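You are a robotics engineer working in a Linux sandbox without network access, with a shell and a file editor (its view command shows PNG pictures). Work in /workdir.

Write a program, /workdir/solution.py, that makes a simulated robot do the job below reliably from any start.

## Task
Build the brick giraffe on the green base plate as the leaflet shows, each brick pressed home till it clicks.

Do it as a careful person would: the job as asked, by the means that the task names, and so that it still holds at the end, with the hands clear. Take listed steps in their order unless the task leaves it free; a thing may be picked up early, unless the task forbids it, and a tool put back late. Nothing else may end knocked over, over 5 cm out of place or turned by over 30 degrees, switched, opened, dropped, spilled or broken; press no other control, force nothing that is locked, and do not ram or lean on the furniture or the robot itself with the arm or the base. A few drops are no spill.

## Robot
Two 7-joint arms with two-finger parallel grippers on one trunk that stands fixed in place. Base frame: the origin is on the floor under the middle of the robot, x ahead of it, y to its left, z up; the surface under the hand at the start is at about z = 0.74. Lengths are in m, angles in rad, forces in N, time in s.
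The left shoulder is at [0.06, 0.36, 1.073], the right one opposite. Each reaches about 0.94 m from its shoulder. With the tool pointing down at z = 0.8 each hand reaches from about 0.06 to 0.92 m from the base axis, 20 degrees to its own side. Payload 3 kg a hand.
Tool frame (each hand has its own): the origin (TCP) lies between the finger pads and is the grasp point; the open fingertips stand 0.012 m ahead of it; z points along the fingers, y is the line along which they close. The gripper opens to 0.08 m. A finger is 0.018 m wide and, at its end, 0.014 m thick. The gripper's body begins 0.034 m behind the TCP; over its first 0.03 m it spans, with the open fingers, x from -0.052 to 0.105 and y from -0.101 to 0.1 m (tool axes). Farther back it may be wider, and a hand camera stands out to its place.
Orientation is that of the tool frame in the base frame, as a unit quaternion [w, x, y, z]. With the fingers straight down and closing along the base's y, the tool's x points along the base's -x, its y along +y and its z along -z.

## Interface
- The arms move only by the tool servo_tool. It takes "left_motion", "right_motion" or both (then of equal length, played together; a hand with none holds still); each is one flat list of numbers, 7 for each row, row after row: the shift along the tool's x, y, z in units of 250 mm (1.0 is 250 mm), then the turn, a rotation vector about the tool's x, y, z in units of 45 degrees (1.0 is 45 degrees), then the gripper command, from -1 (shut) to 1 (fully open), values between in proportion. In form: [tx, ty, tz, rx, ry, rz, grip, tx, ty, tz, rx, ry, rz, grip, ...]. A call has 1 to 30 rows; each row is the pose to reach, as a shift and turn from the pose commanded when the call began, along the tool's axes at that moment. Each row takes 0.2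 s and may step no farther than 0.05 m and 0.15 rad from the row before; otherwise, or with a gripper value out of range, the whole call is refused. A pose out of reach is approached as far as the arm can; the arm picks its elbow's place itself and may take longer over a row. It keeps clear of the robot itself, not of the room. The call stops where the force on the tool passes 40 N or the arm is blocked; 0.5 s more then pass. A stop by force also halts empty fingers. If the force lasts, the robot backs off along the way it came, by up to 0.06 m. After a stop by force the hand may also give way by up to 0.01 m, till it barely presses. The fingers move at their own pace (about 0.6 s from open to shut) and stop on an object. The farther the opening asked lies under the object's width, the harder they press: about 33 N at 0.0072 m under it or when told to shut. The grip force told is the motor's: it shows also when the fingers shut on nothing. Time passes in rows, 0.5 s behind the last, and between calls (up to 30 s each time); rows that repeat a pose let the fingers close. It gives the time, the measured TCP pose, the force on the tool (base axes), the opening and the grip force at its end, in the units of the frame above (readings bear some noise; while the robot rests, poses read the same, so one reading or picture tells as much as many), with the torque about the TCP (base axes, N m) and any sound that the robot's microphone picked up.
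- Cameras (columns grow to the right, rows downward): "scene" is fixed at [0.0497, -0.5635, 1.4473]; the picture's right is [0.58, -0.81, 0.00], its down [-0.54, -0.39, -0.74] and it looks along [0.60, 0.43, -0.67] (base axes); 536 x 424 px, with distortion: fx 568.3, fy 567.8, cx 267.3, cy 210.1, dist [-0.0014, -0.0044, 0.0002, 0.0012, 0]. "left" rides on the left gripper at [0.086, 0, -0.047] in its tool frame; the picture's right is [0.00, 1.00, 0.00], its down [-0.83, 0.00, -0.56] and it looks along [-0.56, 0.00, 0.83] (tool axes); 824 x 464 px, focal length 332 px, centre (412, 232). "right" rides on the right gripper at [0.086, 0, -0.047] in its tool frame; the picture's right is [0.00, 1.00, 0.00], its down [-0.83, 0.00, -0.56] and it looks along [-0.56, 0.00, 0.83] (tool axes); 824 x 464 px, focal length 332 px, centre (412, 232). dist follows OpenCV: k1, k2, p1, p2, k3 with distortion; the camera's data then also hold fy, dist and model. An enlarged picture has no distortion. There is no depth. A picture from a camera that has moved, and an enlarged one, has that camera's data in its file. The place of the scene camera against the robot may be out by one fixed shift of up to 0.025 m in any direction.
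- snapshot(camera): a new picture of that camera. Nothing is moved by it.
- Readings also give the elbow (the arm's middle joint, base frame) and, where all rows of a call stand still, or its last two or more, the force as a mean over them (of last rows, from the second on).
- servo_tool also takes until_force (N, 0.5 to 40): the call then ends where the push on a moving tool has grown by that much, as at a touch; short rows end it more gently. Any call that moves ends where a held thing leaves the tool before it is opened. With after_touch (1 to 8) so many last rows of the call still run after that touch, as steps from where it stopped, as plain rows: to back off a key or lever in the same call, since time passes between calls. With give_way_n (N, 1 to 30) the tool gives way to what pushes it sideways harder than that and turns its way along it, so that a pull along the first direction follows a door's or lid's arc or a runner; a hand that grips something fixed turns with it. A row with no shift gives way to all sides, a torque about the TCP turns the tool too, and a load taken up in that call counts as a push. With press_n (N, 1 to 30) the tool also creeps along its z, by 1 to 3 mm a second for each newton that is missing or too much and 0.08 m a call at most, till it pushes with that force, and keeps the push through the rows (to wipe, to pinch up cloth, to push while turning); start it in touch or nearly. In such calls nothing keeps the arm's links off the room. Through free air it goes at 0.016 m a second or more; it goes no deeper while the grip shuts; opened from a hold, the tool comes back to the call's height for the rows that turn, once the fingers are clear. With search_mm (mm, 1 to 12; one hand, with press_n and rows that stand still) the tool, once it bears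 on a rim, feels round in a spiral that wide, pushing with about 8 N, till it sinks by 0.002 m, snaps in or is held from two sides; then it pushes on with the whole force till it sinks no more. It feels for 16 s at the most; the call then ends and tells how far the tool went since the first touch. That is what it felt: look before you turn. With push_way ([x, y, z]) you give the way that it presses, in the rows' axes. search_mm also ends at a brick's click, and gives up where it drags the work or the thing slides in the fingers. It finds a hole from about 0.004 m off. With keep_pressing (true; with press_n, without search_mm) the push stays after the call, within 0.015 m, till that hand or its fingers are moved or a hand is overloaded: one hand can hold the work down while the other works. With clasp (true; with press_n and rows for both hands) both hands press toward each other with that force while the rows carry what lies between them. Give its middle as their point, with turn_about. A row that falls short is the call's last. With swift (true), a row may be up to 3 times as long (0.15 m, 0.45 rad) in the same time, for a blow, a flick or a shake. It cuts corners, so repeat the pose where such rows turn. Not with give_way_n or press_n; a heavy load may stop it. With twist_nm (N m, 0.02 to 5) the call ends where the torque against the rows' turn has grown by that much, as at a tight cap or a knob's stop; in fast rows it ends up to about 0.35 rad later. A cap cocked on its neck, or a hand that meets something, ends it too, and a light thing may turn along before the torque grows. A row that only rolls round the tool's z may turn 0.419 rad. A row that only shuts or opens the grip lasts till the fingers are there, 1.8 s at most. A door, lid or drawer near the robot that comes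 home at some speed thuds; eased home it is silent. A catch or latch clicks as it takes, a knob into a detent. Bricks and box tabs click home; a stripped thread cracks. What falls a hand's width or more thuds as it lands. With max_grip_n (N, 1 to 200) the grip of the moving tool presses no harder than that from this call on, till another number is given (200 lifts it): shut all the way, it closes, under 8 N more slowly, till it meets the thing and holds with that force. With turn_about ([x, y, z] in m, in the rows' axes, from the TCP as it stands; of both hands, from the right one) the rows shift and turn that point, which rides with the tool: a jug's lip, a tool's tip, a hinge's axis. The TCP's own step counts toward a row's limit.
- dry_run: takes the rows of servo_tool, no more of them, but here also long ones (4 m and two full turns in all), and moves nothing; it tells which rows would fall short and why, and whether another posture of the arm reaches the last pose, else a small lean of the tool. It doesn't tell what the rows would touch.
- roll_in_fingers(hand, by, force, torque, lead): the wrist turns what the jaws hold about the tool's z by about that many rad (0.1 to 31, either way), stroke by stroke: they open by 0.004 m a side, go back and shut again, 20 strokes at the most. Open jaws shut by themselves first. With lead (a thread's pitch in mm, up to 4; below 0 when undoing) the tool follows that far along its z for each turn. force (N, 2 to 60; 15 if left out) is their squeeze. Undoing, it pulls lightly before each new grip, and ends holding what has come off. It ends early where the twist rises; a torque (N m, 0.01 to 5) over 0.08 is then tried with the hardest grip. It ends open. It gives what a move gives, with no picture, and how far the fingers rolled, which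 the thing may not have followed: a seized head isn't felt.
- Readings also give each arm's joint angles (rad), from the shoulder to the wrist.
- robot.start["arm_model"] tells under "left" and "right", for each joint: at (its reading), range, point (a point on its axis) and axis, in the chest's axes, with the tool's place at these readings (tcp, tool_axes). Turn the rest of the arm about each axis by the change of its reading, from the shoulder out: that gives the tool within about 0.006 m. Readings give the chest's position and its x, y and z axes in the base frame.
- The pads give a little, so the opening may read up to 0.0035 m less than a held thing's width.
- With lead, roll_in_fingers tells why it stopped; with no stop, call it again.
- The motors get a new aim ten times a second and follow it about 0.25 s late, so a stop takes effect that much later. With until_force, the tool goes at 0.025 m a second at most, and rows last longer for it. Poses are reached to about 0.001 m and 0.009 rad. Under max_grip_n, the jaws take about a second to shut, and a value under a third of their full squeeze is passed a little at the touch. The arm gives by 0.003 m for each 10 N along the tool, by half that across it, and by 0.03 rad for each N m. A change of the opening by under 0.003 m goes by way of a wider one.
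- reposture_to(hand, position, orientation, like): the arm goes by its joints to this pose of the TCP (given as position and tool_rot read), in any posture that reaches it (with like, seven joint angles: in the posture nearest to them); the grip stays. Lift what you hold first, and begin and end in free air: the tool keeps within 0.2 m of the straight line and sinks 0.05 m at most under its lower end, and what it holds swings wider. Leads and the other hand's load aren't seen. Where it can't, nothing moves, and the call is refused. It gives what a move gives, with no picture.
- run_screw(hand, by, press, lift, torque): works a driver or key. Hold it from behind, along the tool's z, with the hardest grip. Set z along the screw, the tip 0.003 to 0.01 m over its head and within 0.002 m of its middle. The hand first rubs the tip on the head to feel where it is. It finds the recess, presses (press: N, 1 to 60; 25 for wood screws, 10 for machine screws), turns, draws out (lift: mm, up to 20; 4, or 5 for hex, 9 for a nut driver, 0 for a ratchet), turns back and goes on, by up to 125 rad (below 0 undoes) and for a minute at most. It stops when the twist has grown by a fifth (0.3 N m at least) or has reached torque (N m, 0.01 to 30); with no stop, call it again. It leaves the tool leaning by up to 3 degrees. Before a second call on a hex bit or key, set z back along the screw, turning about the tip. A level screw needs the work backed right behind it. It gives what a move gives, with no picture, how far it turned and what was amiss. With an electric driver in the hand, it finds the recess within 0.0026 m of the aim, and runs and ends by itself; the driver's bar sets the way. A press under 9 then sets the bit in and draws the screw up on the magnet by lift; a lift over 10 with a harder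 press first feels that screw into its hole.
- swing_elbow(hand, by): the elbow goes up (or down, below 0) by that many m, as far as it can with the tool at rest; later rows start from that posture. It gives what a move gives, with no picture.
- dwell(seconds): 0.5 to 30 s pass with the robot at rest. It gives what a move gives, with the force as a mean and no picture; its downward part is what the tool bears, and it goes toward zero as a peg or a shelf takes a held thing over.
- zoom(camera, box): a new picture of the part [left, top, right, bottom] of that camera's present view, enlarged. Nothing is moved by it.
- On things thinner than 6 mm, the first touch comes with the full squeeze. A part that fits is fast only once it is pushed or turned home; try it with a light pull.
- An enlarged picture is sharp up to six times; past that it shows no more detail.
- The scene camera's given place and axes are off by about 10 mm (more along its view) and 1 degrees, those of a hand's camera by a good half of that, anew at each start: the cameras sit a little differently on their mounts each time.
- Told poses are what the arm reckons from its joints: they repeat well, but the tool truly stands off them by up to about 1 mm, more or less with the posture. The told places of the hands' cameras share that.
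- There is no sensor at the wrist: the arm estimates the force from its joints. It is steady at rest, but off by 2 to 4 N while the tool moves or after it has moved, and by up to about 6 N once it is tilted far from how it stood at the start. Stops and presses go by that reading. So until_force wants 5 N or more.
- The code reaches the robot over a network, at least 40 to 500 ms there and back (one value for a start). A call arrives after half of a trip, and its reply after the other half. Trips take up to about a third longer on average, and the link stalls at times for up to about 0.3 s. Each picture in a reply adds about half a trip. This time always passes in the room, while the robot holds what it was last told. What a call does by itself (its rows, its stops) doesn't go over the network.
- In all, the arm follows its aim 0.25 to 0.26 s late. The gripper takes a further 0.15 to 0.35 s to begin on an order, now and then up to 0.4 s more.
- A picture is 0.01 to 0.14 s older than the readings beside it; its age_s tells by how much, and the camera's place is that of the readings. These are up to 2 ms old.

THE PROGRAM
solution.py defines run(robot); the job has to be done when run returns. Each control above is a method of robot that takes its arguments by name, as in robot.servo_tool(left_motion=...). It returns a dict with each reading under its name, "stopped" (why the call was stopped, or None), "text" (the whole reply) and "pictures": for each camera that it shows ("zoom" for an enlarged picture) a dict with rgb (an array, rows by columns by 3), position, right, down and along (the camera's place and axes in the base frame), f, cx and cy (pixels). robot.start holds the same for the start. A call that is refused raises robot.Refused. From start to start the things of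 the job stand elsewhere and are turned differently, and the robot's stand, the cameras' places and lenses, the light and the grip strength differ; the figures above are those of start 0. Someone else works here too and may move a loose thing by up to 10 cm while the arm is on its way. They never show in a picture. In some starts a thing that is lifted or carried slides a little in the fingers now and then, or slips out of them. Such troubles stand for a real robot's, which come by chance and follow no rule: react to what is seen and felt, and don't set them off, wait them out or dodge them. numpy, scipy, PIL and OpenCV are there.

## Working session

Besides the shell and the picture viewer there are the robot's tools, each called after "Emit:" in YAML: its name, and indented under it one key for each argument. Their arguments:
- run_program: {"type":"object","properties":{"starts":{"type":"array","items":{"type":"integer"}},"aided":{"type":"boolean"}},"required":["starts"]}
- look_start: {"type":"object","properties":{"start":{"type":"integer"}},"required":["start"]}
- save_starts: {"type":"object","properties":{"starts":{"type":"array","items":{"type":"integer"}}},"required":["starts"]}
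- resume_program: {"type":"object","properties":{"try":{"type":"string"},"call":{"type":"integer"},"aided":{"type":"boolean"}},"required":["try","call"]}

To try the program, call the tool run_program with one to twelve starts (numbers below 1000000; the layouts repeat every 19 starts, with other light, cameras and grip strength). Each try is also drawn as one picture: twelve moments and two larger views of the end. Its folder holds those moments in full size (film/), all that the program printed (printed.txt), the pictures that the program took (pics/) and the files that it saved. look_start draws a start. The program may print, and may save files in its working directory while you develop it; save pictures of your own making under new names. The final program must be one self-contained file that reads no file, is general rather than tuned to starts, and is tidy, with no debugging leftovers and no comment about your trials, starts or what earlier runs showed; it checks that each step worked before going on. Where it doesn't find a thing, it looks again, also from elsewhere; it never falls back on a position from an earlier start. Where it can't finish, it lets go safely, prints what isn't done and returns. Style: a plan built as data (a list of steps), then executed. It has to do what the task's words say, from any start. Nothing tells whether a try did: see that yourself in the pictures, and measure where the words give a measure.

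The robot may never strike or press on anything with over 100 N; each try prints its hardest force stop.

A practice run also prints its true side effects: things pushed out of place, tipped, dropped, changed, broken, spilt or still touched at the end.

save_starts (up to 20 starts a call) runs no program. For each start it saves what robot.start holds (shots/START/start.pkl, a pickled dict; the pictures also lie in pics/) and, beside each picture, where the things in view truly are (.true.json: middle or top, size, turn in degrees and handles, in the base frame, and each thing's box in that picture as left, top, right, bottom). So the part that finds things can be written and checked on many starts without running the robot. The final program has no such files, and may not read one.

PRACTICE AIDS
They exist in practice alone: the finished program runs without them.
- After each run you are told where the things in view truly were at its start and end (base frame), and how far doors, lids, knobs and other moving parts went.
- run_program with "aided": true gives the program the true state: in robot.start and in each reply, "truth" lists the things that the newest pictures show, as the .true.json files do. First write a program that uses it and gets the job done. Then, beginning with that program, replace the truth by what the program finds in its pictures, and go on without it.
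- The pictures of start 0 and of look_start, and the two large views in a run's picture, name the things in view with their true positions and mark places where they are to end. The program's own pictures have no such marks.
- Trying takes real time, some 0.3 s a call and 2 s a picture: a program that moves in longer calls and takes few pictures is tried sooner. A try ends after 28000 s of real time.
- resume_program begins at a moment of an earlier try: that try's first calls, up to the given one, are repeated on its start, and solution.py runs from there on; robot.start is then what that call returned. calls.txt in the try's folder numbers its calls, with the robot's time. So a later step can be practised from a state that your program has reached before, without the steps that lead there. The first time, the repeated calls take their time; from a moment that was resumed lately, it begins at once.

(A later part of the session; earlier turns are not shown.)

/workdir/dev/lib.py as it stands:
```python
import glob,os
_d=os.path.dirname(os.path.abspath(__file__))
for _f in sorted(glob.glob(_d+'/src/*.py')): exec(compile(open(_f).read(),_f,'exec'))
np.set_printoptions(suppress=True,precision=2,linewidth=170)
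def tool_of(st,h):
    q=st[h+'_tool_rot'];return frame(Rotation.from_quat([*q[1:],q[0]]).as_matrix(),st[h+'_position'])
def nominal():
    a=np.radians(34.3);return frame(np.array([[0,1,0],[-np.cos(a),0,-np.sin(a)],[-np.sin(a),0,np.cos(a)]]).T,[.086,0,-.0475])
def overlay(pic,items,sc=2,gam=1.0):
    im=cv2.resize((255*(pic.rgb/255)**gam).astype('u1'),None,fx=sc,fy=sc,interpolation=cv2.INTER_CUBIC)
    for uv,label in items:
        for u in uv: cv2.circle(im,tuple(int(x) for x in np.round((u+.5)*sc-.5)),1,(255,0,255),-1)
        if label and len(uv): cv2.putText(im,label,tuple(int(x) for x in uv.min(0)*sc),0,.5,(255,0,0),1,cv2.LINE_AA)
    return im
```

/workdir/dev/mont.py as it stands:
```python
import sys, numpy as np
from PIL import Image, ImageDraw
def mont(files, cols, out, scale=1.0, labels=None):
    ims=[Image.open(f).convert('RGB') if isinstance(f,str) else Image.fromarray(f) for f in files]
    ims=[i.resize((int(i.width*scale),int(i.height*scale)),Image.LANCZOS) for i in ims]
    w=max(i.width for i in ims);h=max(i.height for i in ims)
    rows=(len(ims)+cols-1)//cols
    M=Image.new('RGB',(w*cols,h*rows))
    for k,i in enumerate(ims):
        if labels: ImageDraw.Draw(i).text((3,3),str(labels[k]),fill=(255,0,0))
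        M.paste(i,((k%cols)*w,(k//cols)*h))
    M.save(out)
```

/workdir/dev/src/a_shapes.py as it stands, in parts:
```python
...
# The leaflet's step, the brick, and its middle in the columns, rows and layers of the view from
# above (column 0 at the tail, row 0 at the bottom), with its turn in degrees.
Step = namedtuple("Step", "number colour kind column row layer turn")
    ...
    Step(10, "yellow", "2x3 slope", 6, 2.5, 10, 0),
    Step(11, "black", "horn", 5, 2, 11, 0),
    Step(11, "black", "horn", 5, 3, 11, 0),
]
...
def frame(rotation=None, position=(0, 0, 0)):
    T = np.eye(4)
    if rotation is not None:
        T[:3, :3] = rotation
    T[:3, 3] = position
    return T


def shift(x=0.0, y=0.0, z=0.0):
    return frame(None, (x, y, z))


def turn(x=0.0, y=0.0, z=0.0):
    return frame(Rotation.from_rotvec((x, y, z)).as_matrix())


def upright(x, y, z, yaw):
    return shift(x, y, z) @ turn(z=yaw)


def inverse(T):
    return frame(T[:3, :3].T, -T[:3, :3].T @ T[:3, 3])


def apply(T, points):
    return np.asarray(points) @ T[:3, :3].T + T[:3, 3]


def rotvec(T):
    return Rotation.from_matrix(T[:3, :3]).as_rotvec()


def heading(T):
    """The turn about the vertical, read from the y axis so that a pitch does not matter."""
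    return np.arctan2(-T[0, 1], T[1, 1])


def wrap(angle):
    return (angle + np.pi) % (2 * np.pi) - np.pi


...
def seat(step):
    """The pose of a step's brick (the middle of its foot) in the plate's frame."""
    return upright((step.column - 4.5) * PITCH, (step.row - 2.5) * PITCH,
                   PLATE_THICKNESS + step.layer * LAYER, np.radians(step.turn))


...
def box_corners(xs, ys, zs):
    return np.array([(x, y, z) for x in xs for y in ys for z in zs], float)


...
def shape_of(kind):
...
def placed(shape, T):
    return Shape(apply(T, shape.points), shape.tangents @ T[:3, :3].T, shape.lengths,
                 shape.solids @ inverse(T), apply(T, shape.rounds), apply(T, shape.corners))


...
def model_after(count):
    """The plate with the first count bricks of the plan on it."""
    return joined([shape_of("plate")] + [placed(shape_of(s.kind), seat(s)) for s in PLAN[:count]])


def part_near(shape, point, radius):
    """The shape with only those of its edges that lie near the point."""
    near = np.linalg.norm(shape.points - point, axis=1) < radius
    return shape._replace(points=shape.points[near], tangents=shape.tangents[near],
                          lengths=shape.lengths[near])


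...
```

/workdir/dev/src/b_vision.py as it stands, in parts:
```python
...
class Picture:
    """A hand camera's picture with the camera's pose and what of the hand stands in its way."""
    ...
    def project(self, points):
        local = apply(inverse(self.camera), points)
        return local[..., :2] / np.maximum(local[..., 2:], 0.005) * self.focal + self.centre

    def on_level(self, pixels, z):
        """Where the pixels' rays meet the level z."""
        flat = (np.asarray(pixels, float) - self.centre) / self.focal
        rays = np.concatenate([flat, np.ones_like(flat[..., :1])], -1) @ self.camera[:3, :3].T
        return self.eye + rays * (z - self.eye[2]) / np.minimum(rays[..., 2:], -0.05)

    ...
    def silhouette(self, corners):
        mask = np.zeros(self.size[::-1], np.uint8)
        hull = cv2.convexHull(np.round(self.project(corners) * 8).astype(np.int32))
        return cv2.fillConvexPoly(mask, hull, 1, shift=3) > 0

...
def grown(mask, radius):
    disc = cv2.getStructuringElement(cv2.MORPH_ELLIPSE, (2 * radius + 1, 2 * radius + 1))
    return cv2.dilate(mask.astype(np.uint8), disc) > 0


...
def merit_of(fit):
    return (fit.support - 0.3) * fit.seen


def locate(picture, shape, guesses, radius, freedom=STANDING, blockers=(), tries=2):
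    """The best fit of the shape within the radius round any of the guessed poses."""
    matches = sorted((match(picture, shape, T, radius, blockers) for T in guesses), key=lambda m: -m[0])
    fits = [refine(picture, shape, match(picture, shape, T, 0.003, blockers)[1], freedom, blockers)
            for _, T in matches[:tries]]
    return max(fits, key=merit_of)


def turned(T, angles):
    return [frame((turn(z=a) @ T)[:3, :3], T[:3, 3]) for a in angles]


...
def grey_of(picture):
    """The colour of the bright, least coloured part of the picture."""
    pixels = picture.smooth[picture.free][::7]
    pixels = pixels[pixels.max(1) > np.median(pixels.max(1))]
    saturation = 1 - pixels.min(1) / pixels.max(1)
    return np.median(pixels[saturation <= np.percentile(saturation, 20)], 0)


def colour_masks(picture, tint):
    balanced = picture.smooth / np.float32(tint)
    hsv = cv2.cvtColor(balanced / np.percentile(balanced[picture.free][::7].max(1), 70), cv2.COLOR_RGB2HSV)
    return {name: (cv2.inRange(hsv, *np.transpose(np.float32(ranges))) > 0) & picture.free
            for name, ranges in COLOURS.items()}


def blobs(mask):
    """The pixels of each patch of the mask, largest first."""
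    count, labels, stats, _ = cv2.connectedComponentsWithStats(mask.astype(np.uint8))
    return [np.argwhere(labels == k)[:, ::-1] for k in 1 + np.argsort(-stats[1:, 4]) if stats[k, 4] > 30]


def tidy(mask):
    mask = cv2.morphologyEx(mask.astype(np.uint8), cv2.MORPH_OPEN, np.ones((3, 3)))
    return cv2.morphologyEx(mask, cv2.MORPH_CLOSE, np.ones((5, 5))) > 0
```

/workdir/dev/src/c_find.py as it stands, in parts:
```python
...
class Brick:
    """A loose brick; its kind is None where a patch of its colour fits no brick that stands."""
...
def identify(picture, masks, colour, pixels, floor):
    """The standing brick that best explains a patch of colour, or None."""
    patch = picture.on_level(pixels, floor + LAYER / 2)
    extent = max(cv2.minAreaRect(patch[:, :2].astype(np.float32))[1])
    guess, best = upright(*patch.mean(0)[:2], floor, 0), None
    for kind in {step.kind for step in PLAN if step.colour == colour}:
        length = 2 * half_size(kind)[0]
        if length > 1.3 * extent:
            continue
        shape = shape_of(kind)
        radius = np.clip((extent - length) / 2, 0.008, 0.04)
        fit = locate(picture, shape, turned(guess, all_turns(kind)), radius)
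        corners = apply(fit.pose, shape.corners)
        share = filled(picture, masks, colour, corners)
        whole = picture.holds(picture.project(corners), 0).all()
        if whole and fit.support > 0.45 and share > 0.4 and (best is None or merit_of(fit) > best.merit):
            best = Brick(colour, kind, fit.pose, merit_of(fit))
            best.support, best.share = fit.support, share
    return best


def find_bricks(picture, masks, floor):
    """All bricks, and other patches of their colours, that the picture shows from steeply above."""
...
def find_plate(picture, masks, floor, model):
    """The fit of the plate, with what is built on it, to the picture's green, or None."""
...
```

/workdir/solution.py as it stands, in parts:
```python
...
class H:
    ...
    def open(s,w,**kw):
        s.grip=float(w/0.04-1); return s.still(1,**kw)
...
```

View /workdir/dev/m1.png

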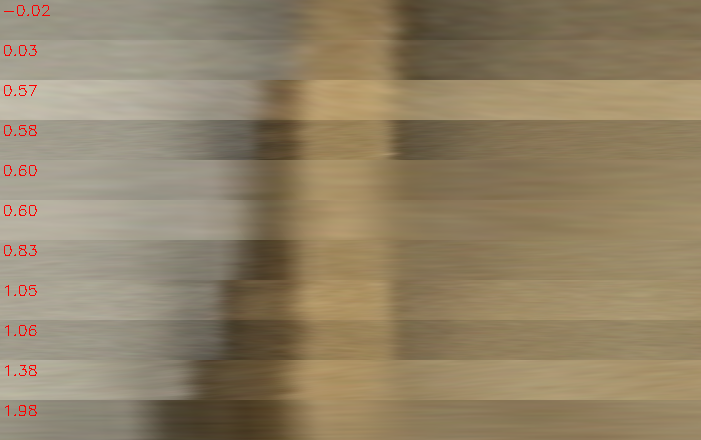

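```bash
cd /workdir; cat > dev/src/d_hand.py <<'E'
# ----------------------------------------------------------------------------------- the hands

DOWN = frame(np.diag([-1.0, 1.0, -1.0]))
WIDE_OPEN = 0.08


class Trouble(Exception):
    """A step went wrong in a way that a fresh look and another try may mend."""


class Hand:
    """One arm with its gripper and camera; poses are those of the tool in the base frame."""

    def __init__(self, robot, side, readings):
        self.robot, self.side, self.readings = robot, side, readings
        self.sign = 1 if side == "left" else -1
        self.shoulder = np.array(robot.start["arm_model"][side]["point"][0]) + readings["chest position"]
        told = robot.start["pictures"][side]
        axes = Rotation.from_matrix(np.column_stack([told["right"], told["down"], told["along"]]))
        self.mount = inverse(self.tool) @ frame(axes.as_matrix(), told["position"])
        self.size = np.array(told["rgb"].shape[1::-1])
        self.lens = {name: told[name] for name in ("f", "cx", "cy")}
        self.asked_opening = WIDE_OPEN

    def read(self, name):
        return self.readings[f"{self.side}_{name}"]

    @property
    def tool(self):
        w, x, y, z = self.read("tool_rot")
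        return frame(Rotation.from_quat([x, y, z, w]).as_matrix(), self.read("position"))

    @property
    def opening(self):
        return self.read("opening")

    def play(self, poses, **options):
        """Plays the poses as rows of one call."""
        back, rows = inverse(self.tool), []
        for T in poses:
            step = back @ T
            rows += [*step[:3, 3] / 0.25, *rotvec(step) / (np.pi / 4), 2 * self.asked_opening / WIDE_OPEN - 1]
        reply = self.robot.servo_tool(**{f"{self.side}_motion": [float(v) for v in rows]}, **options)
        self.readings.update(reply)
        return reply

    def twist_between(self, A, B):
        """The turn about the vertical from A to B that keeps the last joint in its range."""
        return self.wrist_angle(B) - self.wrist_angle(A) + self.bearing(B) - self.bearing(A)

    def bearing(self, T):
        return np.arctan2(*(T[:2, 3] - self.shoulder[:2])[::-1])

    def wrist_angle(self, T):
        """The tool's heading against the arm's, counted through the middle of the wrist's range."""
        middle = -self.sign * np.pi / 4
        return middle + wrap(heading(T) - self.bearing(T) - middle)

    def path(self, start, goal, pace=0.04):
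        """Evenly spaced poses from start (left out) to goal."""
        twist = self.twist_between(start, goal)
        lean = rotvec(inverse(turn(z=twist) @ start) @ goal)
        way = goal[:3, 3] - start[:3, 3]
        count = 1 + int(max(np.linalg.norm(way) / pace, (abs(twist) + np.linalg.norm(lean)) / 0.14))
        return [frame((turn(z=s * twist) @ start @ turn(*s * lean))[:3, :3], start[:3, 3] + s * way)
                for s in np.arange(1, count + 1) / count]

    def move(self, *goals, pace=0.04, **options):
        """Goes through the goals in straight lines and comes to rest at the last."""
        poses = [self.tool]
        for goal in goals:
            poses += self.path(poses[-1], goal, pace)
        poses = poses[1:] + poses[-1:]
        for k in range(0, len(poses), 30):
            reply = self.play(poses[k:k + 30], **options)
            if reply["stopped"]:
                break
        return reply

    def settle(self, goal, tolerance=0.00025):
        """Corrects the small errors that a move leaves."""
        for _ in range(3):
            error = inverse(self.tool) @ goal
            if np.linalg.norm(error[:2, 3]) < tolerance and np.linalg.norm(rotvec(error)) < 0.006:
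                break
            self.play([goal, goal])

    def set_opening(self, opening, **options):
        self.asked_opening = min(opening, WIDE_OPEN)
        return self.play([self.tool], **options)

    def look(self, points=None):
        """A new picture: of the whole view, or enlarged round the points."""
        if points is None:
            data = self.robot.snapshot(camera=self.side)["pictures"][self.side]
        else:
            local = apply(inverse(self.tool @ self.mount), points)
            pixels = local[:, :2] / np.maximum(local[:, 2:], 0.01) * self.lens["f"] + [self.lens["cx"], self.lens["cy"]]
            low, high = np.clip([pixels.min(0), pixels.max(0)], 0, self.size)
            size = np.floor(self.size * np.clip(((high - low) / self.size).max(), 0.2, 0.95))
            corner = np.round(np.clip((low + high - size) / 2, 0, self.size - size))
            box = [int(v) for v in (*corner, *(corner + size))]
            data = self.robot.zoom(camera=self.side, box=box)["pictures"]["zoom"]
        return Picture(data, self.tool, self.mount, self.opening)


def solve_mount(mount, sightings):
    """The camera's mount and the plate's pose that best agree with (tool pose, plate in camera) pairs."""
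    def unpack(x):
        return mount @ shift(*x[:3]) @ turn(*x[3:6]), upright(*x[6:])

    def errors(x):
        camera, plate = unpack(x)
        misfits = [inverse(plate) @ tool @ camera @ seen for tool, seen in sightings]
        return np.concatenate([np.r_[m[:3, 3] / 0.0003, rotvec(m) / 0.002] for m in misfits]
                              + [x[:3] / 0.006, x[3:6] / 0.01])

    first = sightings[0][0] @ mount @ sightings[0][1]
    result = least_squares(errors, np.r_[np.zeros(6), first[:3, 3], heading(first)], loss="soft_l1", x_scale=0.01)
    return *unpack(result.x), np.sqrt(np.mean(result.fun[:-6] ** 2))


E
cat > dev/exp2.py <<'E'
import pickle,time
LOG=[]
def brief(h,tag):
    st=h.readings;s=h.side
    extra=[l for l in st['text'].split('\n') if not l.startswith(('left_','right_','chest','time',s+' joints'))]
    print('  ',tag,'t',st['time'],np.round(np.array(h.read('position'))*1e3,1),'F',h.read('contact_force'),'T',h.read('ft_torque'),'op',h.opening,h.read('grip_force'),'stop',st['stopped'],extra)
def keep(h,pic,tag,**kw):
    LOG.append(dict(tag=tag,hand=h.side,pic=dict(rgb=pic.rgb.astype('u1'),f=pic.focal,cx=pic.centre[0],cy=pic.centre[1]),tool=pic.tool,mount=h.mount,opening=h.opening,**kw));return pic
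def show(T): return f'{np.round(T[:3,3]*1e3,2)} rot {np.round(np.degrees(rotvec(T)),2)}'
def run(robot):
  np.set_printoptions(suppress=True,precision=2,linewidth=170)
  try:
    rd=dict(robot.start);h=Hand(robot,'right',rd);l=Hand(robot,'left',rd)
    l.move(upright(.4,.5,1.05,0)@DOWN)
    h.move(upright(.56,-.2,1.08,0)@turn(y=.26)@DOWN)
    pic=h.look();tint=grey_of(pic);tint/=tint.max()
    plate=find_plate(pic,colour_masks(pic,tint),.749,model_after(0)).pose
    S=[]
    for yaw,tilt in[(-70,-10),(0,25),(80,20),(160,0)]:
        T=upright(*plate[:3,3],np.radians(yaw+25))@turn(y=np.radians(tilt))@DOWN@inverse(frame(None,apply(h.mount,[0,0,.19])))
        h.move(T);pic=h.look()
        f=locate(pic,model_after(0),turned(plate,[-.02,0,.02]),.012,ANYHOW);print('cal',f.support,show(f.pose))
        S.append((pic.tool,inverse(pic.camera)@f.pose))
    h.mount,plate,rms=solve_mount(h.mount,S);print('mount',show(h.mount),'plate',show(plate),rms)
    floor=plate[2,3]
    offs=[(0,0),(0.0006,0),(0,0.0012),(0.002,0),(0,0),(0,0)]
    for n,step in enumerate(PLAN[:5]):
        shape=shape_of(step.kind)
        for attempt in range(3):
            h.asked_opening=.08
            h.move(upright(.58,-.28,1.02,0)@turn(y=.26)@DOWN)
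            pic=h.look();B=[b for b in find_bricks(pic,colour_masks(pic,tint),floor) if b.kind==step.kind and b.colour==step.colour and gap(b.pose,plate)>.09]
            b=min(B,key=lambda b:gap(b.pose,plate)).pose
            b=upright(*b[:2,3],floor,(heading(b)+np.pi/4)%(np.pi/2)-np.pi/4)
            G=shift(z=.018)@DOWN
            h.asked_opening=.046
            h.move(shift(z=.08)@b@G,shift(z=.03)@b@G)
            pic=keep(h,h.look(apply(b,box_corners((-.035,.035),(-.035,.035),(0,.025)))),'pre',pose=b)
            f=locate(pic,shape,turned(b,[-.04,0,.04]),.012);print('brick',f.support,show(f.pose),'was',show(b))
            if f.support>.45: break
        b=f.pose
        h.move(shift(z=.012)@b@G,b@G,pace=.012);brief(h,'down')
        h.set_opening(0);brief(h,'shut')
        hold=inverse(h.tool)@b
        goal=plate@seat(step)
        if abs(wrap(heading(goal)-.4))>np.pi/2+.2: goal=goal@turn(z=np.pi)
        h.move(shift(z=.08)@h.tool,shift(z=.08)@goal@inverse(hold),shift(z=.04)@goal@inverse(hold));brief(h,'over')
        for z in(.04,.008):
            pic=keep(h,h.look(np.vstack([apply(h.tool@hold,shape.corners),apply(goal,box_corners((-.03,.03),(-.03,.03),(-.02,0)))])),'hover',hold=hold,plate=plate,n=n)
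            f=locate(pic,shape,[h.tool@hold],.004,ANYHOW);hold2=inverse(h.tool)@f.pose
            print(' held',round(f.support,2),show(inverse(hold)@hold2));hold=hold2
            rel=inverse(plate)@goal
            f=locate(pic,part_near(model_after(n),rel[:3,3],.07),[plate],.004,blockers=[placed(shape,h.tool@hold).solids])
            print(' model',round(f.support,2),round(f.seen,2),show(inverse(plate)@f.pose));plate=f.pose;goal=plate@rel
            aim=goal@shift(*offs[n],0)@inverse(hold)
            h.move(shift(z=.008)@aim);print('  err',show(inverse(h.tool)@shift(z=.008)@aim));h.settle(shift(z=.008)@aim);print('  err',show(inverse(h.tool)@shift(z=.008)@aim))
        print(' seat z',aim[2,3],'offset',offs[n])
        h.move(shift(z=-.003)@aim,pace=.0015,until_force=6);brief(h,'touch');print('   above seat',show(inverse(goal)@h.tool@hold))
        keep(h,h.look(apply(goal,box_corners((-.03,.03),(-.03,.03),(-.02,.025)))),'touch')
        if n in(0,1,2):
            h.play([h.tool]*8,press_n=20);brief(h,'press');print('   above seat',show(inverse(goal)@h.tool@hold))
        if n>2 or 'click' not in h.readings['text']:
            h.play([h.tool]*3,press_n=25,search_mm=3);brief(h,'search');print('   above seat',show(inverse(goal)@h.tool@hold))
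        print({k:v for k,v in h.readings.items() if not k.startswith(('left','right','chest','text','pictures','truth','arm_m'))})
        keep(h,h.look(apply(goal,box_corners((-.03,.03),(-.03,.03),(-.02,.025)))),'pressed')
        h.play([h.tool]*2);brief(h,'rest')
        h.set_opening(.044);brief(h,'open')
        h.move(shift(z=.05)@h.tool);brief(h,'up')
        pic=keep(h,h.look(apply(goal,box_corners((-.04,.04),(-.04,.04),(-.02,.025)))),'after',plate=plate,n=n)
        f=locate(pic,part_near(model_after(n),rel[:3,3],.07),[plate],.004,blockers=[placed(shape,goal).solids]);print(' model after',round(f.support,2),show(inverse(plate)@f.pose));plate=f.pose
        f=locate(pic,shape,[plate@rel],.004,ANYHOW);print(' brick after',round(f.support,2),show(inverse(plate@rel)@f.pose))
  finally: pickle.dump(LOG,open('log.pkl','wb'))
E
cat dev/src/*.py dev/exp2.py > solution.py
```

```text
(no output)
```

Emit:
run_program:
  starts: [7]

```text
start 7: the program ran to its end; ended at 193 s after 132 calls; force stops 0; side effects: none; picture: runs/006_start7/film.png
truly, at the start (base frame, m): green base plate middle [0.607, -0.098, 0.754], turned 91.0 degrees; black two-by-two brick middle [0.635, -0.257, 0.761], turned 171.0 degrees; black two-by-two brick middle [0.707, -0.379, 0.761], turned -78.0 degrees; light green two-by-two brick middle [0.599, -0.459, 0.761], turned -133.0 degrees; yellow two-by-two brick middle [0.699, -0.083, 0.761], turned 119.0 degrees; yellow two-by-two brick middle [0.549, -0.386, 0.761], turned -100.0 degrees; yellow two-by-two brick middle [0.557, 0.364, 0.752], turned 75.0 degrees; yellow two-by-two brick middle [0.54, -0.448, 0.761], turned -110.0 degrees; yellow two-by-six brick middle [0.73, 0.156, 0.761], turned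 -121.0 degrees; yellow two-by-two sloped brick middle [0.755, -0.042, 0.761], turned -169.0 degrees; brown two-by-two brick middle [0.546, 0.081, 0.761], turned 98.0 degrees; yellow two-by-two brick middle [0.498, 0.374, 0.752], turned -175.0 degrees; yellow two-by-two sloped brick middle [0.545, 0.03, 0.761], turned -179.0 degrees; brown two-by-two brick middle [0.5, -0.167, 0.761], turned -134.0 degrees; yellow two-by-two brick middle [0.698, 0.029, 0.761], turned 84.0 degrees; brown two-by-two brick middle [0.641, 0.369, 0.752], turned -137.0 degrees
truly, at the end (base frame, m): green base plate middle [0.605, -0.094, 0.754], turned 91.0 degrees; black two-by-two brick middle [0.606, -0.142, 0.767], turned -89.0 degrees; black two-by-two brick middle [0.605, -0.078, 0.767], turned 1.0 degrees; light green two-by-two brick middle [0.636, -0.03, 0.767], turned 1.0 degrees; yellow two-by-two brick middle [0.606, -0.142, 0.786], turned -179.0 degrees; yellow two-by-two brick middle [0.605, -0.078, 0.786], turned 2.0 degrees; yellow two-by-two brick middle [0.557, 0.364, 0.752], turned 75.0 degrees; yellow two-by-two brick middle [0.54, -0.448, 0.761], turned -110.0 degrees; yellow two-by-six brick middle [0.73, 0.156, 0.761], turned -121.0 degrees; yellow two-by-two sloped brick middle [0.755, -0.042, 0.761], turned -168.0 degrees; brown two-by-two brick middle [0.546, 0.081, 0.761], turned 98.0 degrees; yellow two-by-two brick middle [0.498, 0.374, 0.752], turned -175.0 degrees; yellow two-by-two sloped brick middle [0.545, 0.03, 0.761], turned -178.0 degrees; brown two-by-two brick middle [0.5, -0.167, 0.761], turned -134.0 degrees; yellow two-by-two brick middle [0.698, 0.029, 0.761], turned 84.0 degrees; brown two-by-two brick middle [0.641, 0.369, 0.752], turned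 -137.0 degrees
06  0.19]
 model 0.8 1.11 [-0.02 -0.13 -0.01] rot [ 0.   -0.    0.07]
  err [ 0.97 -0.2  -0.19] rot [-0.29 -0.1   0.33]
  err [-0.33 -0.01  0.91] rot [-0.29 -0.1  -0.24]
 seat z 0.7923943816473165 offset (0, 0)
   touch t 174.6 [604.1 -78.1 795.5] F [-0.1, -0.7, 1.5] T [0.1, 0.2, 0.0] op 0.0311 20.5 stop stopped in row 7 (right hand): the force on the tool changed by as much as was asked; the commanded pose now lies on the row's line, as far along as the tool got ["stopped in row 7 (right hand): the force on the tool changed by as much as was asked; the commanded pose now lies on the row's line, as far along as the tool got"]
   above seat [ 0.03 -0.28  3.11] rot [-0.29  0.1  -0.24]
   search t 189.1 [604.9 -77.9 792.4] F [0.9, 1.5, 0.4] T [-0.17, 0.26, 0.03] op 0.0311 20.9 stop stopped in row 3 (right hand): it sank and bears again, or is held from two sides; the commanded pose is now the measured one ['the right tool went since the first touch: [0.0007, 0.0001, -0.0029]', 'heard: click', 'stopped in row 3 (right hand): it sank and bears again, or is held from two sides; the commanded pose is now the measured one']
   above seat [ 0.25 -1.01  0.01] rot [-0.05  0.01  0.98]
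{'stopped': 'stopped in row 3 (right hand): it sank and bears again, or is held from two sides; the commanded pose is now the measured one', 'time': 189.1, 'stopped in row 7 (right hand)': "the force on the tool changed by as much as was asked; the commanded pose now lies on the row's line, as far along as the tool got", 'heard': 'click', 'stopped in row 6 (right hand)': "the force on the tool changed by as much as was asked; the commanded pose now lies on the row's line, as far along as the tool got", 'stopped in row 5 (right hand)': "the force on the tool changed by as much as was asked; the commanded pose now lies on the row's line, as far along as the tool got", 'the right tool went since the first touch': [0.0007, 0.0001, -0.0029], 'stopped in row 3 (right hand)': 'it sank and bears again, or is held from two sides; the commanded pose is now the measured one'}
   rest t 190.1 [604.9 -77.7 792.4] F [0.5, 1.1, 0.2] T [-0.16, 0.24, 0.06] op 0.0311 21.0 stop None []
   open t 191.3 [604.9 -77.8 792.4] F [0.4, 1.3, 0.3] T [-0.12, 0.21, 0.05] op 0.0441 0.1 stop None []
   up t 192.5 [605.3 -78.  842.5] F [1.9, 1.8, 0.3] T [-0.17, 0.19, -0.18] op 0.0441 0.1 stop None []
 model after 0.81 [ 0.29 -0.93  0.01] rot [0.   0.   0.36]
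 brick after 0.89 [-0.16 -0.04  0.29] rot [-0.01 -0.1   0.57]
```

```bash
cd /workdir; cat $(ls -d runs/* | tail -1)/printed.txt | cut -c1-260
```

```text
cal 0.8027004918911598 [606.81 -98.1  755.27] rot [-0.37  0.31 91.52]
cal 0.8175783340279444 [610.44 -96.73 754.19] rot [-0.24 -0.24 91.64]
cal 0.7652649354737314 [606.53 -94.84 754.46] rot [ 0.09 -0.37 91.7 ]
cal 0.7610532876072471 [606.34 -97.83 755.29] rot [ 0.4   0.1  91.71]
mount [ 86.62  -0.28 -41.41] rot [-26.88 -26.48  87.26] plate [607.14 -97.99 748.67] rot [ 0.   0.  91.5] 0.3391896507977078
brick 0.7900569195605593 [ 635.77 -257.13  748.44] rot [ 0.   0.  -9.2] was [ 636.56 -256.31  748.67] rot [ 0.    0.   -8.93]
   down t 31.8 [ 635.9 -257.3  766.4] F [-0.2, 0.3, 1.0] T [0.03, 0.04, -0.06] op 0.046 0.1 stop None []
   shut t 33.5 [ 635.9 -257.4  766.6] F [-0.2, 0.2, 0.1] T [0.08, 0.03, -0.12] op 0.0311 20.9 stop None []
   over t 37.4 [ 608.7 -145.7  813.2] F [1.7, 1.3, 1.5] T [-0.2, 0.32, 0.07] op 0.0311 21.0 stop None []
 held 0.81 [-0.09 -0.34  0.55] rot [0.26 0.04 0.23]
 model 0.84 1.83 [ 0.18 -0.27  0.14] rot [ 0.   -0.   -0.01]
  err [ 0.15 -0.27 -1.02] rot [-0.02 -0.03  0.18]
  err [-0.36  0.02  0.08] rot [-0.02 -0.03  0.18]
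 held 0.76 [-0.19 -0.03  0.1 ] rot [ 0.02 -0.02 -0.1 ]
 model 0.78 1.08 [ 0.02  0.43 -0.1 ] rot [ 0.   -0.    0.05]
  err [0.24 0.07 0.28] rot [-0.   -0.01  0.04]
  err [0.24 0.07 0.28] rot [-0.   -0.01  0.04]
 seat z 0.7728197976380788 offset (0, 0)
   touch t 44.8 [ 608.2 -145.3  776. ] F [0.4, 0.3, 0.3] T [0.11, 0.21, -0.02] op 0.0311 21.4 stop stopped in row 7 (right hand): the force on the tool changed by as much as was asked; the commanded pose now lies on the row's line, as far along as the tool got
   above seat [ 0.03 -0.16  3.18] rot [-0.    0.01  0.04]
   press t 47.1 [ 608.1 -145.4  772.8] F [-6.8, -2.8, 19.9] T [0.02, 0.2, 0.05] op 0.0311 20.8 stop None ['heard: click']
   above seat [-0.07 -0.06 -0.02] rot [-0.    0.01  0.04]
{'stopped': None, 'time': 47.1, 'stopped in row 7 (right hand)': "the force on the tool changed by as much as was asked; the commanded pose now lies on the row's line, as far along as the tool got", 'heard': 'click'}
   rest t 48.1 [ 608.2 -145.3  772.8] F [-6.7, -2.6, 19.6] T [0.03, 0.23, 0.05] op 0.0311 20.8 stop None []
   open t 49.7 [ 608.1 -145.4  772.7] F [-0.7, -0.3, 1.8] T [0.15, 0.06, -0.01] op 0.0441 0.1 stop None []
   up t 50.9 [ 608.2 -145.3  814.8] F [-0.1, 0.5, -0.4] T [-0.08, 0.06, -0.24] op 0.0441 0.1 stop None []
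 model after 0.84 [-0.33  0.06  0.12] rot [ 0.   -0.   -0.01]
 brick after 0.77 [ 0.46 -0.03 -0.16] rot [ 0.06 -0.49  0.2 ]
brick 0.7957430715378164 [ 707.77 -378.83  748.49] rot [ 0.    0.   12.07] was [ 710.4  -380.31  748.67] rot [ 0.    0.   12.35]
   down t 60.4 [ 707.3 -378.9  767. ] F [0.9, 1.1, 1.1] T [-0.07, 0.25, 0.21] op 0.046 0.0 stop None []
   shut t 61.4 [ 707.2 -378.8  767.1] F [1.6, 0.5, 1.2] T [0.02, 0.33, 0.22] op 0.0311 20.6 stop None []
   over t 64.8 [606.1 -83.3 815.4] F [-0.1, -0.4, 0.7] T [-0.01, 0.19, -0.2] op 0.0311 21.2 stop None []
 held 0.81 [ 0.24 -0.08  0.56] rot [-0.2  -0.04  0.02]
 model 0.86 1.78 [-0.02 -0.21 -0.14] rot [ 0.   -0.   -0.18]
  err [-0.54 -0.52 -0.05] rot [ 0.11 -0.34  0.16]
  err [ 0.05 -0.3  -0.25] rot [ 0.03 -0.26 -0.41]
 held 0.75 [-0.03  0.   -0.  ] rot [0.02 0.01 0.01]
 model 0.8 1.16 [0.12 0.08 0.19] rot [ 0.   -0.    0.09]
  err [ 0.71 -0.67 -0.45] rot [0.2  0.21 0.08]
  err [ 0.59  0.13 -0.04] rot [-0.44  0.04  0.08]
 seat z 0.7735422263498859 offset (0.0006, 0)
   touch t 75.2 [606.1 -82.  776.5] F [0.1, 0.4, 1.8] T [0.13, 0.55, 0.0] op 0.0311 21.4 stop stopped in row 6 (right hand): the force on the tool changed by as much as was asked; the commanded pose now lies on the row's line, as far along as the tool got ["st
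   above seat [0.82 0.4  2.96] rot [ 0.04 -0.05  0.  ]
   press t 77.5 [606.6 -81.9 773. ] F [-7.1, -1.8, 19.3] T [-0.26, 0.4, 0.1] op 0.0311 21.0 stop None ['heard: click']
   above seat [ 0.88 -0.13 -0.54] rot [-0.04  0.04  0.  ]
{'stopped': None, 'time': 77.5, 'stopped in row 7 (right hand)': "the force on the tool changed by as much as was asked; the commanded pose now lies on the row's line, as far along as the tool got", 'heard': 'click', 'stopped in row 6 (right hand)': "the force
   rest t 78.6 [606.7 -81.9 773. ] F [-6.5, -2.2, 19.0] T [-0.21, 0.46, 0.08] op 0.0311 20.6 stop None []
   open t 80.5 [606.7 -82.1 773. ] F [0.0, 1.9, 0.7] T [-0.15, 0.39, 0.06] op 0.0441 0.0 stop None []
   up t 81.6 [606.3 -81.9 815.2] F [0.6, -0.3, -1.4] T [0.31, 0.23, -0.12] op 0.0441 0.1 stop None []
 model after 0.84 [0.33 0.19 0.14] rot [ 0.   -0.   -0.02]
 brick after 0.82 [ 0.66 -0.   -0.3 ] rot [ 0.15 -0.74  0.15]
brick 0.828527742341264 [ 599.54 -459.22  749.12] rot [ -0.    -0.   -43.06] was [ 599.25 -458.96  748.67] rot [  0.     0.   -43.52]
   down t 91.6 [ 599.6 -457.8  766.8] F [0.2, 1.1, 1.4] T [-0.1, 0.06, 0.05] op 0.046 0.2 stop None []
   shut t 93.3 [ 599.5 -457.9  766.8] F [0.7, 1.0, 1.6] T [-0.09, 0.04, 0.06] op 0.0311 21.1 stop None []
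   over t 98.0 [634.7 -34.1 813.5] F [0.7, 0.3, 0.0] T [0.1, 0.51, 0.06] op 0.0311 21.2 stop None []
 held 0.86 [0.05 0.77 0.3 ] rot [ 0.01 -0.07 -0.17]
 model 0.84 1.07 [-0.13 -0.44 -0.16] rot [0. 0. 0.]
  err [-0.45 -0.09  0.45] rot [ 0.14 -0.07  0.38]
  err [-0.75  0.01  0.35] rot [-0.27  0.17 -0.11]
 held 0.82 [-0.1  -0.05  0.1 ] rot [-0.09 -0.33 -0.18]
 model 0.78 0.69 [-0.16  0.11 -0.06] rot [0.   0.   0.06]
  err [ 0.88 -0.05 -0.18] rot [-0.11 -0.07  0.13]
  err [-0.05  0.72 -0.2 ] rot [-0.28 -0.07  0.13]
 seat z 0.7726932804777265 offset (0, 0.0012)
   touch t 108.2 [635.9 -33.6 777. ] F [0.1, 0.9, 0.9] T [0.01, 0.07, -0.17] op 0.0311 21.3 stop stopped in row 6 (right hand): the force on the tool changed by as much as was asked; the commanded pose now lies on the row's line, as far along as the tool got [
   above seat [0.36 1.43 4.31] rot [-0.11  0.06 -0.35]
   press t 110.5 [637.3 -33.3 772.6] F [-0.8, -1.2, 19.9] T [-0.05, 0.57, 0.11] op 0.0312 20.9 stop None ['heard: click']
   above seat [ 0.67 -0.03 -0.09] rot [-0.28 -0.1  -0.35]
{'stopped': None, 'time': 110.5, 'stopped in row 7 (right hand)': "the force on the tool changed by as much as was asked; the commanded pose now lies on the row's line, as far along as the tool got", 'heard': 'click', 'stopped in row 6 (right hand)': "the forc
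   rest t 111.6 [637.4 -33.3 772.6] F [-1.0, -1.8, 20.1] T [0.03, 0.55, 0.13] op 0.0311 20.9 stop None []
   open t 113.7 [637.  -33.5 772.6] F [-0.4, 0.7, -0.1] T [0.04, 0.27, 0.01] op 0.0441 0.0 stop None []
   up t 114.8 [635.9 -34.2 813.4] F [1.9, -0.7, -0.1] T [0.08, 0.19, -0.04] op 0.0441 0.0 stop None []
 model after 0.84 [ 0.95 -1.09 -0.02] rot [ 0.    0.   -0.68]
 brick after 0.83 [ 0.28  0.06 -0.15] rot [ 0.14 -0.14  0.07]
brick 0.8683043356438898 [699.57 -82.6  748.64] rot [ 0.   -0.   28.83] was [701.69 -80.62 748.67] rot [ 0.    0.   29.03]
   down t 124.7 [699.8 -82.4 766.9] F [0.2, 0.1, 1.3] T [0.2, 0.13, 0.09] op 0.046 0.1 stop None []
   shut t 125.9 [699.9 -82.4 767. ] F [0.1, 0.4, 1.4] T [0.19, 0.06, 0.1] op 0.0311 21.4 stop None []
   over t 128.8 [ 608.6 -144.   832.8] F [1.2, -0.3, 1.4] T [0.23, 0.43, -0.08] op 0.0311 20.4 stop None []
 held 0.88 [-0.13 -0.15  0.43] rot [ 0.02 -0.    0.12]
 model 0.84 1.99 [ 0.18  0.32 -0.04] rot [-0.    0.   -0.01]
  err [-0.78 -0.49  0.44] rot [-0.1   0.46  0.11]
  err [0.1  0.23 0.54] rot [-0.01 -0.27  0.11]
 held 0.87 [ 0.02 -0.03 -0.01] rot [-0.06 -0.   -0.12]
 model 0.8 1.31 [-0.28  0.07  0.17] rot [ 0.   -0.   -0.02]
  err [ 0.22 -0.47 -0.74] rot [-0.07 -0.27  0.01]
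  err [ 0.11  0.03 -0.64] rot [-0.07 -0.27  0.09]
 seat z 0.7926425509282392 offset (0.002, 0)
   touch t 138.1 [ 608.5 -142.   796.7] F [1.5, 0.2, 0.5] T [0.03, 0.33, -0.28] op 0.0311 21.2 stop stopped in row 5 (right hand): the force on the tool changed by as much as was asked; the commanded pose now lies on the row's line, as far along as the tool go
   above seat [ 2.58 -0.21  4.06] rot [0.09 0.1  0.09]
   search t 145.4 [ 604.7 -141.9  792.4] F [-1.3, -1.4, 4.8] T [-0.13, 0.37, -0.02] op 0.0311 20.9 stop stopped in row 3 (right hand): it sank and bears again, or is held from two sides; the commanded pose is now the measured one ['the right tool went since th
   above seat [ 2.83  3.54 -0.24] rot [-0.08 -0.22 -0.48]
{'stopped': 'stopped in row 3 (right hand): it sank and bears again, or is held from two sides; the commanded pose is now the measured one', 'time': 145.4, 'stopped in row 7 (right hand)': "the force on the tool changed by as much as was asked; the commanded p
   rest t 146.5 [ 604.7 -141.6  792.4] F [0.8, -0.4, 0.9] T [-0.09, 0.36, 0.01] op 0.0311 21.4 stop None []
   open t 147.7 [ 604.7 -141.6  792.3] F [1.7, 0.2, 0.5] T [-0.06, 0.43, -0.04] op 0.0441 0.0 stop None []
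   up t 148.8 [ 605.2 -141.1  842. ] F [0.4, 0.7, 0.4] T [-0.07, 0.2, -0.11] op 0.0441 0.1 stop None []
 model after 0.8 [ 3.07  3.63 -0.05] rot [ 0.   -0.   -0.07]
 brick after 0.87 [-0.25 -0.09  0.37] rot [-0.1  -0.3  -0.22]
brick 0.8700808977598056 [ 549.73 -386.04  748.88] rot [-0.   -0.   -9.59] was [ 549.32 -386.85  748.67] rot [ 0.    0.   -9.48]
   down t 158.2 [ 549.4 -386.2  767. ] F [1.3, 0.5, 1.2] T [0.01, 0.33, -0.03] op 0.046 0.0 stop None []
   shut t 160.0 [ 549.4 -386.2  767. ] F [1.3, 0.8, 1.6] T [-0.05, 0.33, -0.03] op 0.0311 20.8 stop None []
   over t 164.0 [604.1 -78.4 833.4] F [0.8, 0.2, 0.7] T [0.02, 0.18, -0.26] op 0.0311 20.4 stop None []
 held 0.87 [-0.39 -0.43  0.39] rot [-0.08  0.03 -0.33]
 model 0.83 1.96 [-0.16  0.04  0.05] rot [ 0.   -0.   -0.09]
  err [-0.74  0.6  -0.13] rot [ 0.19 -0.15  0.21]
  err [-0.53 -0.1  -0.14] rot [-0.3  -0.16  0.05]
 held 0.85 [-0.01  0.01  0.03] rot [ 0.01 -0.06  0.19]
 model 0.8 1.11 [-0.02 -0.13 -0.01] rot [ 0.   -0.    0.07]
  err [ 0.97 -0.2  -0.19] rot [-0.29 -0.1   0.33]
  err [-0.33 -0.01  0.91] rot [-0.29 -0.1  -0.24]
 seat z 0.7923943816473165 offset (0, 0)
   touch t 174.6 [604.1 -78.1 795.5] F [-0.1, -0.7, 1.5] T [0.1, 0.2, 0.0] op 0.0311 20.5 stop stopped in row 7 (right hand): the force on the tool changed by as much as was asked; the commanded pose now lies on the row's line, as far along as the tool got ["s
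   above seat [ 0.03 -0.28  3.11] rot [-0.29  0.1  -0.24]
   search t 189.1 [604.9 -77.9 792.4] F [0.9, 1.5, 0.4] T [-0.17, 0.26, 0.03] op 0.0311 20.9 stop stopped in row 3 (right hand): it sank and bears again, or is held from two sides; the commanded pose is now the measured one ['the right tool went since the firs
   above seat [ 0.25 -1.01  0.01] rot [-0.05  0.01  0.98]
{'stopped': 'stopped in row 3 (right hand): it sank and bears again, or is held from two sides; the commanded pose is now the measured one', 'time': 189.1, 'stopped in row 7 (right hand)': "the force on the tool changed by as much as was asked; the commanded p
   rest t 190.1 [604.9 -77.7 792.4] F [0.5, 1.1, 0.2] T [-0.16, 0.24, 0.06] op 0.0311 21.0 stop None []
   open t 191.3 [604.9 -77.8 792.4] F [0.4, 1.3, 0.3] T [-0.12, 0.21, 0.05] op 0.0441 0.1 stop None []
   up t 192.5 [605.3 -78.  842.5] F [1.9, 1.8, 0.3] T [-0.17, 0.19, -0.18] op 0.0441 0.1 stop None []
 model after 0.81 [ 0.29 -0.93  0.01] rot [0.   0.   0.36]
 brick after 0.89 [-0.16 -0.04  0.29] rot [-0.01 -0.1   0.57]
```

```bash
cd /workdir; python3 - <<'E'
import re
p='dev/src/a_shapes.py';s=open(p).read()
s=s.replace('''Step(11, "black", "horn", 5, 2, 11, 0),
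    Step(11, "black", "horn", 5, 3, 11, 0),''','''Step(11, "black", "horn", 5, 2, 11, 90),
    Step(11, "black", "horn", 5, 3, 11, 90),''')
s=s.replace("# above (column 0 at the tail, row 0 at the bottom), with its turn in degrees.","# above (column 0 at the tail, row 0 at the bottom), with its turn in degrees. The fingers close\n# along the brick's y axis.")
open(p,'w').write(s)
p='dev/src/c_find.py';s=open(p).read()
s=s.replace('''        if whole and fit.support > 0.45 and share > 0.4 and (best is None or merit_of(fit) > best.merit):
            best = Brick(colour, kind, fit.pose, merit_of(fit))
            best.support, best.share = fit.support, share
''','''        if kind == "horn" and picture.silhouette(corners).sum() < 0.4 * len(pixels):
            continue
        if whole and fit.support > 0.45 and share > 0.4 and (best is None or merit_of(fit) > best.merit):
            best = Brick(colour, kind, fit.pose, merit_of(fit))
''')
s+='''def find_tray(pictures, masks, plate):
    """The pose of the middle of the tray's floor and its half sides, or None."""
    floor, border = plate[2, 3], []
    for picture, mask in zip(pictures, masks):
        patches = [(picture.on_level(p[::5], floor), p) for p in blobs(tidy(mask["grey"]))[:6]]
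        near = [(np.linalg.norm(points - plate[:3, 3], axis=1) < 0.14).sum() for points, _ in patches]
        if not near or max(near) < 100:
            continue
        pixels = patches[np.argmax(near)][1]
        inside = np.zeros_like(mask["grey"])
        inside[pixels[:, 1], pixels[:, 0]] = True
        edge = inside & grown(~inside, 1) & grown(tidy(mask["wood"]) & ~grown(mask["yellow"], 4), 4)
        points = picture.on_level(np.argwhere(edge)[:, ::-1], floor)
        border.append(points[np.linalg.norm(points - picture.eye, axis=1) < 0.65, :2])
    if sum(map(len, border)) < 300:
        return None
    border = np.vstack(border)

    def best_sides(yaw):
        local = border @ turn(z=yaw)[:2, :2]
        sides, votes = [], 0
        for values, middle in zip(local.T, plate[:2, 3] @ turn(z=yaw)[:2, :2]):
            for sign in (-1, 1):
                counts, bins = np.histogram(sign * (values - middle), np.arange(0.04, 0.8, 0.002))
                counts = np.convolve(counts, [1, 2, 1], "same")
                sides.append(middle + sign * (bins[counts.argmax()] + 0.001))
                votes += counts.max()
        return votes, yaw, np.reshape(sides, (2, 2))

    _, yaw, sides = max((best_sides(a) for a in np.radians(np.arange(-40, 40, 0.25))), key=lambda found: found[0])
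    return turn(z=yaw) @ shift(*sides.mean(1), floor), np.diff(sides)[:, 0] / 2


def find_leaflet(pictures, masks, tray, half):
    """The pose of the middle of the leaflet's foot behind the tray and its half width, or None."""
    xs, ys = half[0] + np.arange(0.012, 0.2, 0.002), np.arange(-half[1] - 0.2, half[1] + 0.2, 0.004)
    grid = apply(tray, box_corners(xs, ys, (0,))).reshape(len(xs), len(ys), 3)
    foot = []
    for picture, mask in zip(pictures, masks):
        pixels = picture.project(grid).astype(np.float32)
        paper = cv2.remap(tidy(mask["grey"]).astype(np.uint8), pixels, None, cv2.INTER_NEAREST) > 0
        foot += [grid[paper[:, k].argmax(), k, :2] for k in range(len(ys)) if paper[1:, k].any() and not paper[0, k]]
    if len(foot) < 40:
        return None
    foot, lines = np.array(foot), []
    for yaw in heading(tray) + np.radians(np.arange(-30, 30, 0.5)):
        depth, along = (foot @ turn(z=yaw)[:2, :2]).T
        counts, bins = np.histogram(depth, np.arange(depth.min(), depth.max() + 0.012, 0.004))
        middle = bins[np.convolve(counts, [1, 1, 1], "same").argmax()] + 0.002
        on_line = abs(depth - middle) < 0.006
        lines.append((on_line.sum(), yaw, np.median(depth[on_line]), np.percentile(along[on_line], [1, 99])))
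    _, yaw, depth, ends = max(lines, key=lambda line: line[0])
    if ends[1] - ends[0] < 0.25:
        return None
    return turn(z=yaw) @ shift(depth, ends.mean(), tray[2, 3]), (ends[1] - ends[0]) / 2 + 0.01


'''
open(p,'w').write(s)
E
cat > dev/t8.py <<'E'
from lib import *
import pickle,json,time,sys
from mont import mont
ims=[]
for s in range(19):
    st=pickle.load(open(f'shots/{s}/start.pkl','rb'))
    pics=[Picture(st['pictures'][h],tool_of(st,h),nominal(),.08) for h in('left','right')]
    M=[colour_masks(p,grey_of(p)) for p in pics]
    t=json.load(open(f'shots/{s}/pics/000_left.true.json'))['things'][0]
    plate=upright(*t['centre'][:2],.749,0)
    t0=time.time();tr=find_tray(pics,M,plate)
    lf=tr and find_leaflet(pics,M,*tr)
    print(s,round(time.time()-t0,1),tr and (tr[0][:2,3]*1e3,np.degrees(heading(tr[0])).round(1),tr[1]*1e3),lf and (apply(inverse(tr[0]),lf[0][:3,3])[:2]*1e3,np.degrees(heading(lf[0])).round(1),round(lf[1],3)))
E
python3 dev/t8.py
```

```text
0 0.1 (array([ 640.79, -108.41]), np.float64(1.5), array([154., 395.])) (array([223.84, -36.77]), np.float64(-1.0), np.float64(0.22))
1 0.1 (array([584., -90.]), np.float64(-0.0), array([157., 384.])) (array([235.56,   8.02]), np.float64(-2.5), np.float64(0.222))
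2 0.1 (array([ 622. , -147.8]), np.float64(0.8), array([152., 395.])) (array([220.19, -86.81]), np.float64(-12.3), np.float64(0.188))
3 0.1 (array([672.2 , -99.73]), np.float64(0.2), array([152., 388.])) (array([219.56, -59.96]), np.float64(-0.8), np.float64(0.214))
4 0.1 (array([529.1 ,  52.38]), np.float64(-0.8), array([160., 387.])) (array([234.41, -83.14]), np.float64(4.2), np.float64(0.217))
5 0.1 (array([724.18, -95.07]), np.float64(-0.2), array([157., 385.])) (array([198.73,  18.42]), np.float64(-0.8), np.float64(0.221))
6 0.1 (array([543.71, -44.74]), np.float64(0.2), array([130., 389.])) (array([212.44, -86.88]), np.float64(12.3), np.float64(0.216))
7 0.1 (array([629.01, -99.9 ]), np.float64(0.2), array([157., 391.])) (array([227.99,  10.67]), np.float64(9.8), np.float64(0.219))
8 0.1 (array([631. , -97.1]), np.float64(-0.2), array([155., 392.])) (array([199.61,  27.7 ]), np.float64(7.2), np.float64(0.218))
9 0.1 (array([593.97, -41.84]), np.float64(0.2), array([124., 387.])) (array([182.59,  11.47]), np.float64(-10.8), np.float64(0.211))
10 0.1 (array([505.07, -85.38]), np.float64(-0.2), array([129., 390.])) (array([163.37, -57.93]), np.float64(-1.8), np.float64(0.214))
11 0.1 (array([ 480.12, -149.17]), np.float64(-0.2), array([ 79., 388.])) (array([173.7 ,  12.01]), np.float64(-1.2), np.float64(0.222))
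12 0.1 (array([ 723., -146.]), np.float64(-0.0), array([149., 389.])) (array([226.78, -23.83]), np.float64(-16.0), np.float64(0.169))
13 0.1 (array([603.68, -38.49]), np.float64(-1.0), array([ 71., 378.])) (array([135.24,  -9.52]), np.float64(11.0), np.float64(0.208))
14 0.1 (array([606.24, -53.04]), np.float64(-0.8), array([152., 390.])) (array([189.96, -93.94]), np.float64(-4.2), np.float64(0.214))
15 0.1 (array([492.81, -43.17]), np.float64(-0.2), array([ 81., 393.])) (array([167.64,  31.3 ]), np.float64(-3.8), np.float64(0.214))
16 0.1 (array([587.3 ,  46.45]), np.float64(1.5), array([153., 385.])) (array([225.24,   3.03]), np.float64(2.0), np.float64(0.219))
17 0.1 (array([523., -94.]), np.float64(-0.0), array([107., 397.])) (array([168.31, -93.  ]), np.float64(0.5), np.float64(0.218))
18 0.1 (array([624., -94.]), np.float64(-0.0), array([152., 393.])) (array([212.96,  60.9 ]), np.float64(-8.5), np.float64(0.219))
```

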